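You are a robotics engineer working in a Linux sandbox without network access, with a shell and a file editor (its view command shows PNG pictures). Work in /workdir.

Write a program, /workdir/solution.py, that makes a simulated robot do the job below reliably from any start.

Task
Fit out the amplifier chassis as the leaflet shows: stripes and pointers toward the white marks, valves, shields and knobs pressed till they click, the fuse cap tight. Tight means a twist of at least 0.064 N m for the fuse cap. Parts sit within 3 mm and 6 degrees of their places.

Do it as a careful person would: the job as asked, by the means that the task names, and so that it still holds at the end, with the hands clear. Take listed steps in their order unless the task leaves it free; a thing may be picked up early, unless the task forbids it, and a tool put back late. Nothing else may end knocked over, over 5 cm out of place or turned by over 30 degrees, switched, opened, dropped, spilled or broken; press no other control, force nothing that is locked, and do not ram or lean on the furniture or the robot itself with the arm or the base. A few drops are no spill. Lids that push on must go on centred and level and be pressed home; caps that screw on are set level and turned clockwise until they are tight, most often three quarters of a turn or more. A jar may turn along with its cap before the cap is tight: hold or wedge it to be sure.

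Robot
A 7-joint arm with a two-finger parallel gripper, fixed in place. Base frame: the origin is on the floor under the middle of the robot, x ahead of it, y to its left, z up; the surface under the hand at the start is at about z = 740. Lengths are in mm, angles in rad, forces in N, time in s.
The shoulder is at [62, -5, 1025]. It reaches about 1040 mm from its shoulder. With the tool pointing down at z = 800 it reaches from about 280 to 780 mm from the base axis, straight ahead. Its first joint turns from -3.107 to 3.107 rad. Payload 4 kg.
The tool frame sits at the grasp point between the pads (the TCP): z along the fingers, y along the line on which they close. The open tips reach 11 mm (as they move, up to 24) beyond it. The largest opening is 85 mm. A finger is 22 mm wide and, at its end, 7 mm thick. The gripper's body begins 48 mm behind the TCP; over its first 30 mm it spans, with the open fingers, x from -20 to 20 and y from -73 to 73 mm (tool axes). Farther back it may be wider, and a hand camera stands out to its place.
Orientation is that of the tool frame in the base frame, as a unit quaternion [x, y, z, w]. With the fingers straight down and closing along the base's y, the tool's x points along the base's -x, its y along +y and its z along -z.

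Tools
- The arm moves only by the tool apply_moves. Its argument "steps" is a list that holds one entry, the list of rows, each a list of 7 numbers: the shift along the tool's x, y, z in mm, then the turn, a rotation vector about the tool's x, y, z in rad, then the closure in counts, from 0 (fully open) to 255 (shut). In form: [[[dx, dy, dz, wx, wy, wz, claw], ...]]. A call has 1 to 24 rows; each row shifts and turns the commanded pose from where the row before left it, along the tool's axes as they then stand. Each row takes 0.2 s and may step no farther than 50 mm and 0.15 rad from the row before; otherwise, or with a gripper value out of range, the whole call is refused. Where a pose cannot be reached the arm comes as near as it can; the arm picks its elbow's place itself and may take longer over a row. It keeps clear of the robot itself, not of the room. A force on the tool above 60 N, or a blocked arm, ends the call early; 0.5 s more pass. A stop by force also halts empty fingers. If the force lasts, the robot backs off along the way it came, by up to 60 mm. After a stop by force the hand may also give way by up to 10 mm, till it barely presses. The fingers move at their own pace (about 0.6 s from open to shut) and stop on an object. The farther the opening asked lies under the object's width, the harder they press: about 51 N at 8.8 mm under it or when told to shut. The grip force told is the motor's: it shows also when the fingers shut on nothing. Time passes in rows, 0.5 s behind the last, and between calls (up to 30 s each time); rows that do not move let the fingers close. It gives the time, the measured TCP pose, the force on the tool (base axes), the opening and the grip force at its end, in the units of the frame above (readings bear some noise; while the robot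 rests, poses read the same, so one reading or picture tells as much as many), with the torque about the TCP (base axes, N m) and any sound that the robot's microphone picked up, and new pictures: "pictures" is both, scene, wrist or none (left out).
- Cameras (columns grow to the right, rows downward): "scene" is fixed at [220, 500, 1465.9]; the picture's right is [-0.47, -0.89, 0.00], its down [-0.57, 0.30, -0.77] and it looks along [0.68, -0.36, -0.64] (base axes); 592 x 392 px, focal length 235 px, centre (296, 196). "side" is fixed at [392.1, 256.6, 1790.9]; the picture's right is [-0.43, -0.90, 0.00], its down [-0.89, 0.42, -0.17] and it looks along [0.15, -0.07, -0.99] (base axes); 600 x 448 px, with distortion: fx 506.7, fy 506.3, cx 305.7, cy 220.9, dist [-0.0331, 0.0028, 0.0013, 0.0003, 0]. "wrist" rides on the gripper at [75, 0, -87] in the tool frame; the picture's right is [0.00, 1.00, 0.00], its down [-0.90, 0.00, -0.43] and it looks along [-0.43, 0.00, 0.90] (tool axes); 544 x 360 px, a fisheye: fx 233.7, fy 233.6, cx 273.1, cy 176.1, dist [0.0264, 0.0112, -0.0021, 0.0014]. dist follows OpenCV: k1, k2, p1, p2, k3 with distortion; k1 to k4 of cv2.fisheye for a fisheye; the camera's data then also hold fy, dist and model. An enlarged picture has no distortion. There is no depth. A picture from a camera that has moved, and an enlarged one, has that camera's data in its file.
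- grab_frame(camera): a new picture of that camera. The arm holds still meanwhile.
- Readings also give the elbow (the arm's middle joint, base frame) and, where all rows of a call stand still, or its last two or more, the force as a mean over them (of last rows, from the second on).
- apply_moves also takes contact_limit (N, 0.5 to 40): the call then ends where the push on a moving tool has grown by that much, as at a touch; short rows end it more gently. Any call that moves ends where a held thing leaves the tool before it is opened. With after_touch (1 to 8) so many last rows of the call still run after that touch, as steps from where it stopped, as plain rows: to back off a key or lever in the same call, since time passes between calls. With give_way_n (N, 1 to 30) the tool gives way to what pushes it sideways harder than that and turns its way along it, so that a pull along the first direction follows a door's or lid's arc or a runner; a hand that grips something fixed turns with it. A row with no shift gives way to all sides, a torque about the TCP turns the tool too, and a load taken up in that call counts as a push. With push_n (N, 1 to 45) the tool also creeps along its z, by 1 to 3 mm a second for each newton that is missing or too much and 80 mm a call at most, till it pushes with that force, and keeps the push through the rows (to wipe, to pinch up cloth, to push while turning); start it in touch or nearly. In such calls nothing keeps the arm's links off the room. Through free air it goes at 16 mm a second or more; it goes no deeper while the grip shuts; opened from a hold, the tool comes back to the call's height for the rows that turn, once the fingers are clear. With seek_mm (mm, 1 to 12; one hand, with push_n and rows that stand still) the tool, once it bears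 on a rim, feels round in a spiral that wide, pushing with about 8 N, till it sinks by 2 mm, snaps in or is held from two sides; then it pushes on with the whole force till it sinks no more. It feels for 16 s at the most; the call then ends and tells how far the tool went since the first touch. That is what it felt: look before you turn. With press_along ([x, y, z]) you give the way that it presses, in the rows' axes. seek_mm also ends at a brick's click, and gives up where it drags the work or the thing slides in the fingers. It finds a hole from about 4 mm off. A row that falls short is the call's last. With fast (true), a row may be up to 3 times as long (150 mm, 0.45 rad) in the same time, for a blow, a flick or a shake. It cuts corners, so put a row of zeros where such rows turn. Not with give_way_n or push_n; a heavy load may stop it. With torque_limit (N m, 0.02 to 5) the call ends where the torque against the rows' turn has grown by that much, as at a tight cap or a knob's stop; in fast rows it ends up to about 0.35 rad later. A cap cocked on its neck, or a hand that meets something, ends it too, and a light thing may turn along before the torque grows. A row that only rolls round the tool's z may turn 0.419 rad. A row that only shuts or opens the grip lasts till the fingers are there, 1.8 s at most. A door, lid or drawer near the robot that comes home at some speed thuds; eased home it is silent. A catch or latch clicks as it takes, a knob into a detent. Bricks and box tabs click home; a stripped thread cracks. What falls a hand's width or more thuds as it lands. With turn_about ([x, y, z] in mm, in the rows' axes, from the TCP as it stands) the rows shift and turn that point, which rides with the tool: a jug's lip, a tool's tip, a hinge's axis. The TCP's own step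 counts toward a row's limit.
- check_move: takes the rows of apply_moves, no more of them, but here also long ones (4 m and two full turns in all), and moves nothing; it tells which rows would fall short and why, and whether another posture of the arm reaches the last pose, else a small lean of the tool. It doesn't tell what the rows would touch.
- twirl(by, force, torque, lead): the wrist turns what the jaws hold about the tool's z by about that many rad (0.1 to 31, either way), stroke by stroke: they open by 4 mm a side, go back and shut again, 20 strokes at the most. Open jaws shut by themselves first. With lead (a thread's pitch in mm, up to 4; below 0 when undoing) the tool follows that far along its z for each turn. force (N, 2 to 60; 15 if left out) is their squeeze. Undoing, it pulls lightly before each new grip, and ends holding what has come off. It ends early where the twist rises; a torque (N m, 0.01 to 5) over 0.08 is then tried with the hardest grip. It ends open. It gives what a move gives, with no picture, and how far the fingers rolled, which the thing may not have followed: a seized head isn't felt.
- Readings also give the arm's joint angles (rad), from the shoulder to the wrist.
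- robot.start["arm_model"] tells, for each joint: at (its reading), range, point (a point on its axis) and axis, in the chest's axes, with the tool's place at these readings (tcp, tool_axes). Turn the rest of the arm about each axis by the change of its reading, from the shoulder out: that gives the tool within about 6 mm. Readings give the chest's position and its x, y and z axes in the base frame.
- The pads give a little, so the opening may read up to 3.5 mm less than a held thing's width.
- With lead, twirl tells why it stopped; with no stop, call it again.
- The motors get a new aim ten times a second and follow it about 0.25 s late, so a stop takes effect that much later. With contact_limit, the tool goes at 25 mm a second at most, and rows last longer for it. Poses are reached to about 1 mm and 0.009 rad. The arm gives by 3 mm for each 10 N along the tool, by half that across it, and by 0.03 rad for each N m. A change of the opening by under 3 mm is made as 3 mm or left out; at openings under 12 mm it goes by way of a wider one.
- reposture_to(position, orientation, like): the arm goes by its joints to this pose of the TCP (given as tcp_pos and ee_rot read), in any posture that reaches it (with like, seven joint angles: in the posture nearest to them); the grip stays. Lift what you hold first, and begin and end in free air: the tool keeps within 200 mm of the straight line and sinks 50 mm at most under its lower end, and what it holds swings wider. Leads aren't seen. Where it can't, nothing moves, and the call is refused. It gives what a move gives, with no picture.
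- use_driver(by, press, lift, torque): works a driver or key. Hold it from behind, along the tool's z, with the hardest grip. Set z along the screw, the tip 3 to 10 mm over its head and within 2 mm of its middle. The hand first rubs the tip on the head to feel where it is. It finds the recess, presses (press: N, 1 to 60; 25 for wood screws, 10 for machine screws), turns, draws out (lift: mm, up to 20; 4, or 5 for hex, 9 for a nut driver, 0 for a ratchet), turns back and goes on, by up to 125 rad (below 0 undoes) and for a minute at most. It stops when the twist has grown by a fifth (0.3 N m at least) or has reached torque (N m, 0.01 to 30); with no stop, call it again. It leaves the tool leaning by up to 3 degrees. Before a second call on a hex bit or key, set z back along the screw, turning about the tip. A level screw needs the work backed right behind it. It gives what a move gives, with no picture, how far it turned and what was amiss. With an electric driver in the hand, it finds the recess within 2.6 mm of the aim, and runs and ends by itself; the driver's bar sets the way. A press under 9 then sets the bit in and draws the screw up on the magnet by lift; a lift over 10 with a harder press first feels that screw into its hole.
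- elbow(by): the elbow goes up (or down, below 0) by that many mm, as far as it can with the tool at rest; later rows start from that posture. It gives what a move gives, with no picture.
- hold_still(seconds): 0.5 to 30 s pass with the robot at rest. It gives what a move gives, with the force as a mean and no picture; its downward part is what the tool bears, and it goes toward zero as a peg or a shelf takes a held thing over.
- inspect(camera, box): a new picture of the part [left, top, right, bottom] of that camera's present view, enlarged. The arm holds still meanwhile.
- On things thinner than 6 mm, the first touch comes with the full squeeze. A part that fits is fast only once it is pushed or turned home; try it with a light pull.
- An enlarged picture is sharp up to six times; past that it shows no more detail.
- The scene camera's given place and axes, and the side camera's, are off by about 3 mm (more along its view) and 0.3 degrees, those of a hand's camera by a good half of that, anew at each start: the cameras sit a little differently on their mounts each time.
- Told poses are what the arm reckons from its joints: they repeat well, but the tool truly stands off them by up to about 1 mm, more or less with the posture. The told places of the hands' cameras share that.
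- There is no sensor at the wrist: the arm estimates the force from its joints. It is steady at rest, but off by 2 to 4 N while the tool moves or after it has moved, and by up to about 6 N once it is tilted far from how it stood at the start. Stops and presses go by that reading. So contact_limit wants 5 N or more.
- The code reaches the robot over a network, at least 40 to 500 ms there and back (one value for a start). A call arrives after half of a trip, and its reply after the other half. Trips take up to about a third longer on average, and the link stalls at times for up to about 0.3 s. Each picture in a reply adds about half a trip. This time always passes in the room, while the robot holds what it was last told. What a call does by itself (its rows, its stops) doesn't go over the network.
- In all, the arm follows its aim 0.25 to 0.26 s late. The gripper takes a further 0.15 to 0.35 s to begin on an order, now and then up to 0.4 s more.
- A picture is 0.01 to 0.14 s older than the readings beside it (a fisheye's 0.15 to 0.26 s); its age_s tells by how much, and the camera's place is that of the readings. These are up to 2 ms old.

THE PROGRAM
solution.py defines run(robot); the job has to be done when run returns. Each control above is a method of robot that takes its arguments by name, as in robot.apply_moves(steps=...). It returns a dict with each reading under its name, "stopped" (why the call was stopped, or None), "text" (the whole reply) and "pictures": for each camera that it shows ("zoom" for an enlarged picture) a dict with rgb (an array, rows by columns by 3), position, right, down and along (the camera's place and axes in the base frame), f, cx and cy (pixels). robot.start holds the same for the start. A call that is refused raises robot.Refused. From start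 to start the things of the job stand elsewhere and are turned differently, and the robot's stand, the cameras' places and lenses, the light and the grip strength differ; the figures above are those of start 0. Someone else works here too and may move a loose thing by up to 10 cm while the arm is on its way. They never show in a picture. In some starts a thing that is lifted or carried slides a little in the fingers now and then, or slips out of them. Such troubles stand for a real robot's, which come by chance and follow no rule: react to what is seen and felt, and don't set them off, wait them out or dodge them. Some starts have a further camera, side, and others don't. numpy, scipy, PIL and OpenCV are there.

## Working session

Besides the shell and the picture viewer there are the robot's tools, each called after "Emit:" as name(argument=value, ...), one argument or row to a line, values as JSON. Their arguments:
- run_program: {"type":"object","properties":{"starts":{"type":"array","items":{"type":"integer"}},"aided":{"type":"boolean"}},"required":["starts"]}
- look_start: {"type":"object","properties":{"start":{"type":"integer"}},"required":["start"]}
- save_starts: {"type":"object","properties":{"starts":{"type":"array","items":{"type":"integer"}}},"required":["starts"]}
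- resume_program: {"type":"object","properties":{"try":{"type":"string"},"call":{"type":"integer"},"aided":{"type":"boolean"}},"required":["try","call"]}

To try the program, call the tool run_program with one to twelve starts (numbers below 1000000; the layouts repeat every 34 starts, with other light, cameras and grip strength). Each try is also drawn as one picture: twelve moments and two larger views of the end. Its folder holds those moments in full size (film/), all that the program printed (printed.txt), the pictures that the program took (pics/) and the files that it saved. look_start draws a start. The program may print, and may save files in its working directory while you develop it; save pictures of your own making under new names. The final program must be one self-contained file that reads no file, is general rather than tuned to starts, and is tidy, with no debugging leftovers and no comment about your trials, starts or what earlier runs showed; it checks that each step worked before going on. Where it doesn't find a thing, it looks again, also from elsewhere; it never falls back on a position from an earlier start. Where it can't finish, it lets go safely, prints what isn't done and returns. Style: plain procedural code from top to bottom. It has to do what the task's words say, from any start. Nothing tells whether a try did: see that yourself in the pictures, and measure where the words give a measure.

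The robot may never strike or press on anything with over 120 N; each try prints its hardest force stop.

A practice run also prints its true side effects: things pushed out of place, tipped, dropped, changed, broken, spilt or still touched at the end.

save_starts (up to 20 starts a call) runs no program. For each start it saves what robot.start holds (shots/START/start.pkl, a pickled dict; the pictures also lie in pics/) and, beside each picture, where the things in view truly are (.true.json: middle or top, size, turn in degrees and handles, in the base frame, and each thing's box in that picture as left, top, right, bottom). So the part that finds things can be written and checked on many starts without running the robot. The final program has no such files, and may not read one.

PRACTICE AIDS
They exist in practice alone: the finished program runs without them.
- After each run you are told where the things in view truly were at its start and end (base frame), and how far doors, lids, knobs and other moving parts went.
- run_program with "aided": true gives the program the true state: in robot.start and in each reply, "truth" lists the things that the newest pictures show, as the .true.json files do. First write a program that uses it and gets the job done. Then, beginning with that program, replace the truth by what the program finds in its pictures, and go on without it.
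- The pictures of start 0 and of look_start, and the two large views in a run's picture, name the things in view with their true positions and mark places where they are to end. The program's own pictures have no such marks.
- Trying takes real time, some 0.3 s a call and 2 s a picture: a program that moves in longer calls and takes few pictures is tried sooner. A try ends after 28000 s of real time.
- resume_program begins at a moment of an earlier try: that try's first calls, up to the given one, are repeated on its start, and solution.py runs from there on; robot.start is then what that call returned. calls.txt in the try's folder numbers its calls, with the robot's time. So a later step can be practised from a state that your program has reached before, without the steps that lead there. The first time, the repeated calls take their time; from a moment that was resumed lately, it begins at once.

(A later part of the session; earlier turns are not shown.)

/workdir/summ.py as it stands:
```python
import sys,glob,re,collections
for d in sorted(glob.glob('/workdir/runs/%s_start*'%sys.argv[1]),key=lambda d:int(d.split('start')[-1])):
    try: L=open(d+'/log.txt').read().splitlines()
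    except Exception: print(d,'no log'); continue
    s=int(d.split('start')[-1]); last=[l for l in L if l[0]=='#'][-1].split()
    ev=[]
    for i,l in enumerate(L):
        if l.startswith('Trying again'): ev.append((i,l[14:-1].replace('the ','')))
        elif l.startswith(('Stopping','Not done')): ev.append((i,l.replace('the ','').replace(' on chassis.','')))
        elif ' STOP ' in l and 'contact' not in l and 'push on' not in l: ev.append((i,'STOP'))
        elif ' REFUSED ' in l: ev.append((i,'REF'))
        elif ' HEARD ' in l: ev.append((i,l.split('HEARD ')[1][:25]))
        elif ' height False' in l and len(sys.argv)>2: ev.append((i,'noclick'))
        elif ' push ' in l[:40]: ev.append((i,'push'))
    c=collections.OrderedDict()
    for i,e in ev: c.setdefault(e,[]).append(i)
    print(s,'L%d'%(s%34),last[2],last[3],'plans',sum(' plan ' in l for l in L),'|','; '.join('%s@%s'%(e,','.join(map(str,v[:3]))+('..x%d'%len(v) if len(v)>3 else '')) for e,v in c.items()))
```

```bash
cd /workdir; python3 summ.py 029 2>&1 | cut -c1-330; echo; grep -nE "cap|HEARD|STOP|Trying" runs/029_start260/log.txt | sed -E 's/^[0-9]+://; s/ r[0-9]+\/[0-9]+//; s/-?0\.00/0/g' | cut -c1-220 | head -30
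```

```text
260 L22 t1772 r2123/270 plans 16 | push@116; REF@217,248,249..x28; STOP@218; cap slipped out of fingers@219; thud@221; Not done: cap at (143, -35)@321
262 L24 t1387 r1873/179 plans 15 | REF@166,247
263 L25 t1406 r1904/191 plans 17 | REF@155,178,179..x4; knob has shifted too far in fingers@237; knob is no longer where it was@266
264 L26 t1696 r2170/281 plans 21 | REF@136,137,149..x5; cap does not sit right@218
266 L28 t1215 r1635/156 plans 15 | REF@143,186,230..x7
267 L29 t1776 r2242/186 plans 16 | push@114,121; REF@131,132,153..x6; STOP@169; thud@170; shield slipped out of fingers@171
268 L30 t1744 r2228/237 plans 18 | REF@4,5,51..x10; cap is no longer where it was@227; STOP@255,273; knob slipped out of fingers@256; push@276,283
269 L31 t1735 r2248/229 plans 22 | REF@79,141,142..x6

#26 c109 t251 candidate cap 0.40 [ 704.   -326.06  747.77]
#27 c117 t272 examine cap 0.65 <703.4 -316.1 748.5 z(-0.09 -0.99 0.06) yaw67.7>
#206 c548 t1041 plan cap 1.02 18,100 <21.9 -0.0 5.7 z(-0.97 0 0.26) yaw-0.0> None
#207 c551 t1061 still there cap 0.64 0.66 <703.5 -316.7 748.5 z(-0.09 -0.99 0.06) yaw68.7>
#208 c557 t1068 gripped cap 17.90 18.30
#209 c563 t1083 grip cap [0.08 0.52 0.29] 1 65.94 <-2.3 -0.5 -0.4 z(0.05 0 1.00) yaw-0.0> <427.0 -373.1 775.2 z(0.50 0.86 0.04) yaw-121.0>
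#211 c578 t1109 examine cap 0.79 <427.8 -374.8 748.0 z(0.49 0.87 0.04) yaw-55.3>
#214 c579 t1111 plan cap -0.33 18,29 <17.2 -0.0 25.1 z(-0.50 0 -0.87) yaw-0.0> 143,-35
#215 c585 t1124 still there cap 0.77 1.51 <427.0 -375.1 749.0 z(0.49 0.87 0.05) yaw-59.9>
#216 c590 t1130 gripped cap 18.70 18.30
#218 c594 t1132 STOP reposture_to the held thing left the tool; the commanded pose is now the measured one [ 671.9 -390.1  862.5] [ 0.2  0.6 -0.3] [-0.31  0.91  0.    1.45 -1.77 -0.66  0.29]
Trying again: the cap slipped out of the fingers.
#221 c595 t1135 HEARD thud
Not done: the cap at (143, -35) on the chassis.
open: cap t1773
```

```bash
cd /workdir; grep -B5 -A4 "passed its limit" runs/029_start268/log.txt | sed -E 's/ r[0-9]+\/[0-9]+//; s/-?0\.00/0/g' | cut -c1-240; echo; echo SLIPS; grep -h -B3 "slipped out" runs/02[2389]_*/log.txt | grep -E "gripped|STOP|grip |height|slipped" | sed -E 's/ r[0-9]+\/[0-9]+//; s/-?0\.00/0/g; s/; the commanded pose is now the measured one//' | cut -c1-150
```

```text
#268 c693 t1389 touched 2.97 [-0.15 -0.29]
#269 c694 t1390 lean 12 [-0.1  0.  -0. ] [-1.7, -0.1, 11.1] 
#270 c695 t1391 lean 20 [-0.2 -0.  -0. ] [-3.0, -0.2, 17.9] 
#271 c696 t1392 lean 28 [ 0.1  0.1 -0.3] [-3.9, -0.4, 23.2] 
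#272 c697 t1394 lean 36 [ 0.   0.2 -0.4] [-3.9, -1.0, 28.1] 
#273 c698 t1394 STOP apply_moves stopped in row 2: the force on the tool passed its limit at 60 N (the readings are from af [630.3 216.5 825.9] [0.2 0.7 2. ] [ 0.27  0.88 -0.07  1.24 -0.08  0.98 -1.94]
#274 c698 t1394 height True snap <-0.3 1.1 -0.6 z(0 0 1.00) yaw0.5>
#275 c701 t1398 checkpoint 447
#276 c702 t1399 push [-69.31 -54.23   0.05] <705.0 131.4 765.7 z(0.08 0.66 -0.74) yaw4.3>
#277 c711 t1427 pushed None [-68.7  -54.13   0.61]

SLIPS
#208 c540 t1016 gripped shield 27.40 27.40
#209 c542 t1017 STOP reposture_to the held thing left the tool [ 170.2 -432.3  808.4] [ 1.3  1.9 -1.6] [-0.79  1.11  0.1   1.38  0.67  1.48 -2.67]
Trying again: the shield slipped out of the fingers.
#320 c791 t1574 gripped cap 18.80 18.30
#321 c794 t1577 STOP reposture_to the held thing left the tool [463.3 412.6 912.5] [-1.8 -1.2 -1.1] [ 0.31  0.81 -0.03  1.6   2.01 -1.13 -0.65]
Trying again: the cap slipped out of the fingers.
#117 c305 t576 gripped rectifier 37.70 38.40
#118 c307 t577 STOP reposture_to the held thing left the tool [671.5 432.6 945.4] [-1.8 -2.4  2. ] [ 0.56  1.03 -0.02  0.54 -0.09  1.33  0.46]
Trying again: the rectifier slipped out of the fingers.
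#311 c819 t1669 gripped knob 30.80 30.50
#312 c822 t1674 STOP reposture_to the held thing left the tool [ 276.7 -472.4  944.8] [-0.4  1.  -0.1] [-1.45  0.33 -0.34  2.09  0.55  0.12 -0.83]
Trying again: the knob slipped out of the fingers.
#242 c601 t1208 gripped knob 10.30 9.40
#243 c604 t1211 STOP reposture_to the held thing left the tool [ 665.9 -273.3  868. ] [0.4 0.9 1.4] [-0.49  0.84 -0.03  1.18 -0.11  0.9   0.5 ]
Trying again: the knob slipped out of the fingers.
#218 c558 t1128 gripped cap 18.30 18.30
#219 c560 t1129 STOP reposture_to the held thing left the tool [ 363.4 -304.5  879. ] [ 0.2 -0.7  1.7] [-0.29  0.96  0.07  1.4   0.62  1.58 -2.51]
Trying again: the cap slipped out of the fingers.
#213 c608 t1287 gripped shield 27.20 27.40
#214 c610 t1288 STOP reposture_to the held thing left the tool [ 451.5 -345.2  880.9] [-0.6  1.7 -7.9] [-0.29  1.13  0.05  1.    0.73  1.75 -2.36]
Trying again: the shield slipped out of the fingers.
#216 c590 t1130 gripped cap 18.70 18.30
#218 c594 t1132 STOP reposture_to the held thing left the tool [ 671.9 -390.1  862.5] [ 0.2  0.6 -0.3] [-0.31  0.91  0.    1.45 -1.77 -0.66  0.29]
Trying again: the cap slipped out of the fingers.
#168 c484 t1150 gripped shield 27.20 27.40
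#169 c490 t1168 STOP reposture_to the held thing left the tool [ 359.5 -279.9  839.3] [ 2.  -3.2 -1.5] [-1.55  1.06 -0.01  2.11  1.8  -1.3   0.02]
Trying again: the shield slipped out of the fingers.
#254 c650 t1302 gripped knob 10.60 9.40
#255 c653 t1304 STOP reposture_to the held thing left the tool [628.9 125.4 860.8] [-1.9  4.8  1.1] [ 0.28  0.95  0.03  0.97  0.1   1.4  -2.15]
Trying again: the knob slipped out of the fingers.
```

```bash
cd /workdir; cat src/b_views.py; sed -n 152,245p src/f_fit.py
```

```text
# ---------------------------------------------------------------- the things' edges and colours

def line(a, b, gap=1.0):
    """Samples of a straight edge: place, direction, surface normal (zero at a crease or mark) and length."""
    a, b = np.array(a, float), np.array(b, float)
    length = np.linalg.norm(b - a)
    n = int(np.ceil(length / gap))
    return np.c_[a + (np.arange(n)[:, None] + 0.5) / n * (b - a), np.tile([*unit(b - a), 0, 0, 0, length / n], (n, 1))]


def loop(corners, z, gap=1.0):
    return np.vstack([line((*a, z), (*b, z), gap) for a, b in zip(corners, corners[1:] + corners[:1])])


def oblong(x, y, z, gap=4.0, at=(0, 0)):
    return loop([(at[0] + i * x, at[1] + j * y) for i, j in ((-1, -1), (1, -1), (1, 1), (-1, 1))], z, gap)


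def ring(radius, z, x=0, y=0):
    n = int(np.clip(radius * 6, 20, 60))
    out = heading(np.arange(n) * 2 * np.pi / n)
    return np.c_[radius * out + (x, y, z), np.cross(Z, out), 0 * out, np.full(n, 2 * np.pi * radius / n)]


def lathe(*profile, x=0, y=0):
    """Samples of a turned surface; those on its silhouette count as edges."""
    samples = []
    for (r0, z0), (r1, z1) in zip(profile, profile[1:]):
        for out in heading(np.arange(72) * 5 * DEG):
            side = line(r0 * out + (x, y, z0), r1 * out + (x, y, z1), 2.0)
            side[:, 6:9] = np.cross(np.cross(Z, out), side[0, 3:6])
            samples.append(side)
    slopes = [np.arctan2(r0 - r1, z1 - z0) for (r0, z0), (r1, z1) in zip(profile, profile[1:])]
    for (r, z), before, after in zip(profile[1:], slopes, slopes[1:]):
        for slope in np.arange(before + 2.5 * DEG, after, 5 * DEG):
            crease = ring(r, z, x, y)
            crease[:, 6:9] = np.cos(slope) * np.cross(crease[:, 3:6], Z) + np.sin(slope) * Z
            samples.append(crease)
    return np.vstack(samples)


def on_sheet(samples):
    """Samples laid out on the leaflet's page, as the page leans."""
    samples = np.vstack(samples)
    samples[:, :3], samples[:, 3:6] = carry(SHEET, samples[:, :3]), carry(SHEET, samples[:, 3:6])
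    return samples


def pins(radius, z):
    return np.vstack([line(radius * out, radius * out + z * Z) for out in heading(np.arange(7) * 2 * np.pi / 7)])


def triangle(x, apex, base):
    return loop([(x, apex), (x - 5.15, base), (x + 5.15, base)], 0)


def patch(tint, xs, ys, z):
    """Samples of a flat coloured area: place, normal and tint."""
    return np.array([[x, y, z, 0, 0, 1, list(TINTS).index(tint)] for x, y in grid(xs, ys)])


def band(tint, radii, levels, facing=None, x=0, y=0):
    """Samples of a coloured wall, or of a disc that faces up (1) or down (-1)."""
    return np.array([[*(r * heading(a) + (x, y, z)), *(facing * Z if facing else heading(a)), list(TINTS).index(tint)]
                     for r, z, a in grid(radii, levels, np.arange(12) * 30 * DEG)])


# redness, blueness and brightness against the table (as logarithms), and how far each may stray
TINTS = {
    'black': ((0.06, -0.03, -1.35), (0.12, 0.15, 0.5)),
    'brown': ((0.45, -0.43, -0.85), (0.12, 0.13, 0.5)),
    'glass': ((0.0, 0.01, -0.45), (0.06, 0.07, 0.35)),
    'steel': ((0.04, -0.01, 0.0), (0.08, 0.08, 0.6)),
    'red': ((1.2, -0.18, -0.75), (0.25, 0.17, 0.5)),
    'bore': ((1.6, 0.0, -2.0), (0.3, 0.25, 0.45)),
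    'cream': ((0.1, -0.2, 0.15), (0.05, 0.065, 0.6)),
    'ceramic': ((0.03, -0.04, 0.4), (0.06, 0.07, 0.4)),
    'green': ((-0.23, -0.04, -0.5), (0.07, 0.06, 0.55)),
    'wood': ((0.18, -0.24, 0.0), (0.045, 0.05, 0.45)),
    'felt': ((0.55, -0.05, -0.6), (0.08, 0.07, 0.5)),
    'teal': ((-0.6, 0.1, -0.5), (0.2, 0.1, 0.6)),
    'dark print': ((-0.14, -0.06, -1.1), (0.1, 0.08, 0.45)),
    'table': ((0, 0, -0.1), (0.04, 0.04, 0.3)),
    'paper': ((0.03, 0.0, 0.1), (0.06, 0.06, 0.4)),
}
BLADE = [(4.7, 11.9), (-4.7, 11.9), (-4.7, -3.8), (0, -18.6), (4.7, -3.8)]
OPEN_PAD = np.array([[(11, 44.5, -24.8), (11, 44.5, 7.4)], [(11, 49.6, -24.8), (11, 49.6, 7.4)], [(-11, 42.9, -24.8), (-11, 42.9, 4.4)],
                     [(10, 42.9, -25.85), (-10, 42.9, -25.85)]]
                    + 2 * [[(11, 44.9, -25.85), (11, 49.2, -25.85)], [(11, 44.5, 8.4), (11, 49.2, 8.4)], [(-11, 43.3, -25.85), (-11, 45.9, -25.85)]])

EDGES = {
    'rectifier': [pins(8.5, 10), lathe((15.7, 10.5), (15.7, 32)), ring(15.7, 10.5), ring(15.7, 32.5),
                  lathe((14.4, 36), (19.2, 62), (19.2, 71.5), (13.3, 86), (11.5, 98), (6, 102))],
    'power': [pins(8.5, 10), lathe((15.7, 11), (15.7, 32)), ring(15.7, 10.8), ring(15.7, 32.4),
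              lathe((14.3, 32), (14.3, 77), (11, 85.5), (0, 88))],
    'preamp': [pins(5.9, 15), lathe((10.4, 8), (10.4, 49.5), (6.2, 57.3), (2.3, 60.8)), lathe((6.1, 18), (6.1, 42)),
               ring(9.1, 16.7), ring(9.1, 43.6)],
    'shield': [lathe((13.7, 0), (13.7, 64)), ring(13.4, 0), ring(12.3, 0), ring(12.9, 64.6), ring(5.75, 65.1)],
    'fuse': [lathe((3.15, 0), (3.15, 32)), line((0, 0, 6), (0, 0, 26))] + [ring(3.15, z) for z in (0, 6, 26, 32)],
    'cap': [lathe((9.15, 0), (9.15, 17)), ring(8.9, 0), ring(6.5, 0), ring(9.1, 17.4)],
    'knob': [lathe((10.5, 0), (10.5, 3)), lathe((7.8, 5), (7.8, 12)), ring(10.5, 0.1), ring(10.5, 3.1), ring(7.8, 5),
             ring(3.1, 0.1), loop(BLADE, 19.9), loop(BLADE, 12.5), line((0, -18.6, 3), (0, -18.6, 20)),
             line((0, -2, 20.3), (0, -17, 20.3)), line((0, -2, 20.3), (0, -17, 20.3))]
            + [line((3.4 * side, -7.2, 3.1), (0, -18.6, 3.1)) for side in (1, -1)]
            + [line((4.7 * side, 11.9, 12.5), (4.7 * side, 11.9, 20)) for side in (1, -1)],
    'chassis': [ring(r, 10.4, *at) for at in BIG_SOCKETS for r in (17, 10.05)]
               + [ring(r, 6.5, *at) for at in SMALL_SOCKETS for r in (11.76, 6.65)]
               + [triangle(x, 22.16, 11.9) for x, _ in BIG_SOCKETS] + [triangle(x, -56.76, -67) for x, _ in SHAFTS]
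               + [oblong(169.4, 84.5, -1.9) * ([1] * 9 + [0.3])],
    'rack': [oblong(60.1, 95.2, 19.5), oblong(67, 104.8, 6), oblong(63.4, 100.9, 7.5)]
            + [ring(13.2, 19.5, *at) for at in BIG_HOLES] + [ring(6.9, 19.5, *at) for at in SMALL_HOLES],
    'board': [oblong(67, 114.5, 6), oblong(63.4, 110.9, 7.5), oblong(12.3, 12.3, 17.5, 1.5, FUSE_BLOCK)],
    'leaflet': [on_sheet([oblong(211, 152, 0, 6, (0, 156)), oblong(60, 30, 0, 6, (134.4, 49.3)), oblong(200, 44, 0, 6, (0, 143.5)),
                          oblong(68, 131, 0, 6, (0, 145))])],
    'fingers': [line(*ends * (1, side, 1)) for ends in OPEN_PAD for side in (1, -1)],
}
COLOURS = {
    'rectifier': [band('brown', [16.5], (13, 19, 25, 31)), band('steel', [5], [103], 1)],
    'power': [band('black', [16], (13, 18, 24, 29)), band('glass', [14.5], [55]), band('steel', [7], [88], 1)],
    'preamp': [band('glass', [10.5], (12, 22, 32, 42)), band('glass', [4], [61], 1)],
    'shield': [band('steel', [13.5], (6, 24, 41, 59)), band('black', (2, 4), [65], 1), band('steel', [10], [65], 1)],
    'fuse': [band('steel', [3.15], (3, 16, 29)), band('steel', [1.5], [32], 1)],
    'cap': [band('red', [9.5], (3, 8, 14)), band('red', (3, 7), [18], 1), band('bore', (2, 4.5), [0], -1)],
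    'knob': [band('cream', [7], (6, 10)), band('cream', [9.5], [2]), band('cream', [6.5], [0], -1), band('cream', [8.2], [3.5], 1),
             patch('cream', (-2.5, 2.5), (-4, 0, 4, 9), 20), patch('black', [0], (-4, -8, -12, -15), 20)],
    'chassis': [patch('green', (-155, -108, -52, 5, 63, 120), (-72, -15), 0), patch('green', (-90, -32, 30, 90), [72], 0),
                patch('black', (-137, 137), (25, 42, 60), 52)]
               + [band('ceramic', [13.5], [12], 1, *at)[::3] for at in BIG_SOCKETS]
               + [band('ceramic', [9.2], [8], 1, *at)[::3] for at in SMALL_SOCKETS],
    'rack': [patch('wood', (-54, 0, 54), (-88, -34, 34, 88), 20)],
    'board': [patch('felt', (-55, 0, 55), (-104, -50, 0, 50, 104), 8), patch('wood', (-41, -25), (-88, -72), 18)],
    'leaflet': [on_sheet([patch('paper', (-120, 0, 110), (92, 182, 262), 0), patch('paper', (100, 150, 190), [292], 0),
                          patch('dark print', (95, 135, 175), (28, 53), 0), patch('dark print', (-160, -120), [218], 0),
                          patch('dark print', (-30, 25), [45], 0)])],
    'fingers': [patch('black', [0], (-46, 46), -10)],
}
AROUND = unit(np.c_[heading(np.arange(600) * 2.39996)[:, :2] * np.sqrt(1 - np.linspace(-1, 1, 600) ** 2)[:, None],
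                    np.linspace(-1, 1, 600)])


def middle_of(kind):
    return carry(SHEET, [0, 150, 0]) if kind == 'leaflet' else np.array([0, 0, LENGTH.get(kind, 0) / 2])


def aspects(kind):
    """For each way of looking at a thing: evenly spread samples of the edges and of the colours that show."""
    if kind not in state['aspects']:
        edges, colours, tables = np.vstack(EDGES[kind]), np.vstack(COLOURS[kind]), ([], [])
        far, count = (250, 96) if kind in LENGTH else (450, 400)
        for way in AROUND:
            rays = unit(middle_of(kind) + far * way - edges[:, :3])
            weight = edges[:, 9] * np.linalg.norm(np.cross(edges[:, 3:6], rays), axis=1)
            weight *= abs(np.sum(edges[:, 6:9] * rays, 1)) <= 2.5 * DEG * abs(np.sum(np.cross(edges[:, 6:9], edges[:, 3:6]) * rays, 1))
            shown = np.flatnonzero(weight)
            weight[shown] *= np.isinf(first_hit(edges[shown, :3], rays[shown], OPAQUE[kind], 0.4))
            tables[0].append(edges[spread(weight, count), :6])
            rays = np.tile(way, (len(colours), 1))
            weight = np.maximum(colours[:, 3:6] @ way - 0.2, 0) * np.isinf(first_hit(colours[:, :3], rays, OPAQUE[kind], 0.4))
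            tables[1].append(colours[spread(weight, count // 4)][:, [0, 1, 2, 6]])
        state['aspects'][kind] = [np.array(table, np.float32) for table in tables]
    return state['aspects'][kind]


def spread(weight, count):
    total = np.cumsum(weight + 1e-9)
    return np.searchsorted(total, (np.arange(count) + 0.5) / count * total[-1])


LENGTH = dict(rectifier=103, power=88, preamp=61, shield=65, fuse=32, cap=18, knob=20)
OPAQUE = dict(SOLIDS,
              rectifier=[drum(8.5, 0, 10), drum(15.7, 10.5, 32.5), drum(14, 34, 80), drum(10, 80, 98)],
              power=[drum(8.5, 0, 10), drum(15.7, 11, 32.4), drum(14.3, 32, 77), drum(10, 77, 85)],
              preamp=[drum(5.9, 0, 42), drum(9, 16.7, 17.8), drum(9, 42.5, 43.6), drum(6, 44, 57)],
              fuse=[drum(3.15, 0, 6), drum(3.15, 26, 32)], cap=[drum(9.1, 0, 17.4)], shield=[drum(13.3, 0, 64.6)],
              chassis=[block(-168, 168, -83, 83, -DECK, -2)] + SOLIDS['chassis'][1:3],
              rack=[block(-66, 66, -104, 104, 0, 6), block(-60, 60, -95, 95, 0, 19.5)], board=SOLIDS['board'][1:], leaflet=[], fingers=[])
def distinct(kind, poses, merit, count, apart):
    """The best poses that differ from each other by at least that many mm somewhere."""
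    order = np.argsort(-merit)[:40 * count]
    reach = LENGTH.get(kind, 200) / 2
    marks = [middle_of(kind) + reach * Z, middle_of(kind) - reach * Z] + [middle_of(kind) - 1.5 * reach * Y] * (kind not in ROUND)
    places, chosen = carry(poses[order], np.array(marks)), []
    left = np.ones(len(order), bool)
    while left.any() and len(chosen) < count:
        chosen.append(np.argmax(left))
        left &= np.linalg.norm(places - places[chosen[-1]], axis=-1).max(1) > apart
    return poses[order[chosen]]


def sift(kind, seeds, views, blur, finest, count, freedom):
    """Narrows rough poses down to the few that suit the views best, the best first."""
    poses = distinct(kind, seeds, merit_of(kind, seeds, views, blur, 2), count, 2 * blur)
    while True:
        poses = refine(kind, poses, views, [blur, blur, 0.75 * blur], freedom, 1 + (len(poses) > 30))
        blur, count = max(0.56 * blur, finest), max(count // 3, 6)
        poses = distinct(kind, poses, merit_of(kind, poses, views, blur), count, 2 * blur + 1)
        if blur == finest:
            poses = refine(kind, poses, views, [blur] * 3, freedom)
            return distinct(kind, poses, merit_of(kind, poses, views, blur), count, 2 * blur + 1)


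def bearings(kind, step):
    """Orientations about that far apart that cover all the ways a part can lie."""
    n = int(4 * np.pi / step ** 2)
    z = np.linspace(1, -1, n)
    ups = heading(np.arange(n) * 2.39996) * np.sqrt(1 - z * z)[:, None] + z[:, None] * Z
    axes = axes_from(Y + 0.01 * X + 0.02 * Z, ups)
    if kind in ROUND:
        return axes
    return (axes[:, None] @ spin(np.arange(0, 6.28, step))).reshape(-1, 3, 3)


ROUND = ('rectifier', 'power', 'preamp', 'shield', 'fuse', 'cap')


def chassis_sightings(place, views):
    """For each close view that shows the chassis well: the camera's told pose, marks on the chassis, and where they are seen."""
    marks, sightings = np.array([(*at, 8) for at in BIG_SOCKETS + SMALL_SOCKETS + SHAFTS]), []
    for view in views:
        own = refine('chassis', place[None], [view], [4, 4, 3, 3, 2, 2, 1.4, 1, 1, 0.7, 0.5, 0.5, 0.4, 0.4], freedom_of(5, 0.03))
        if agreement('chassis', own, [view], 0.5)[0][0] > 0.4:
            local = carry(inverse(view['camera']) @ own[0], marks)
            shown = in_view(view, local)[1]
            sightings.append((view['told'], marks[shown], local[shown]))
    return sightings


def finger_sighting(views):
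    """Marks on the open fingers, where the camera sees them, and whether it sees them well."""
    views = [dict(view, camera=state['eye'], tool=pose(-1000 * Z)) for view in views]
    cover(views, [])
    poses = pose(grid(*[np.arange(-9, 9.1, 1.2)] * 3))
    for blur, count in ((1.0, 60), (0.5, 20), (0.25, 3), (0.13, 1)):
        poses = poses[np.argsort(-agreement('fingers', poses, views, blur, 2)[0])[:count]]
        poses = refine('fingers', poses, views, [blur] * 4, freedom_of(1, 0.003))
    marks, edges = grid([4], (-46, 46), [-12]), agreement('fingers', poses, views, 0.13)[0][0]
    note('fingers', edges, poses[0], Rotation.from_matrix(poses[0, :3, :3]).as_rotvec() / DEG)
    return marks, carry(inverse(state['eye']) @ poses[0], marks), edges > 0.42


def calibrate(chassis, sightings, marks_on_fingers, seen_fingers, trusted):
    """Works out the chassis's pose, how the hand's camera sits on its mount, and how far the fingers are off their told place."""

    def unpack(x):
        return chassis['pose'] @ pose(x[:3], turn(x[3:6] / 200)), pose(x[6:9], turn(x[9:12] / 200)), x[12:]

    def misfit(x):
        place, fix, off = unpack(x)
        offs = [(carry(inverse(told @ fix) @ place, own) - seen) * (3, 3, 1.5) / len(own) ** 0.5 for told, own, seen in sightings]
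        offs.append((carry(inverse(state['eye'] @ fix), marks_on_fingers + off) - seen_fingers) * 6 * trusted)
        return np.r_[np.vstack(offs).ravel(), place[2, :2] / 0.003, np.tanh((place[2, 3] - DECK - TABLE) / 3) * 3,
                     x[6:9] / 2.0, x[9:12] / 0.8, off / 0.45]

    chassis['pose'], state['eye_fix'], state['hand_fix'] = unpack(optimize.least_squares(misfit, np.zeros(15)).x)
    state['eye'] = shifted(state['eye'], -state['hand_fix'])


def table_grey(views):
    """The commonest tint among the brighter pixels, which is the table's."""
    r, g, b = np.log(np.vstack([cv2.blur(view['rgb'], (5, 5))[::4, ::4].reshape(-1, 3) for view in views]) + 4).T
    tints = np.c_[r - g, b - g, (r + g + b) / 3][g > np.percentile(g, 50)]
    for _ in range(2):
        tints = tints[np.argsort(np.linalg.norm((tints - np.median(tints, 0))[:, :2], axis=1))[:len(tints) // 2]]
    return np.median(tints, 0)


MAIN_TINT = dict(rectifier='brown', power='black', preamp='glass', shield='steel', fuse='steel', cap='red', knob='cream',
                 chassis='green', rack='wood', board='felt', leaflet='dark print', fingers='black')
```

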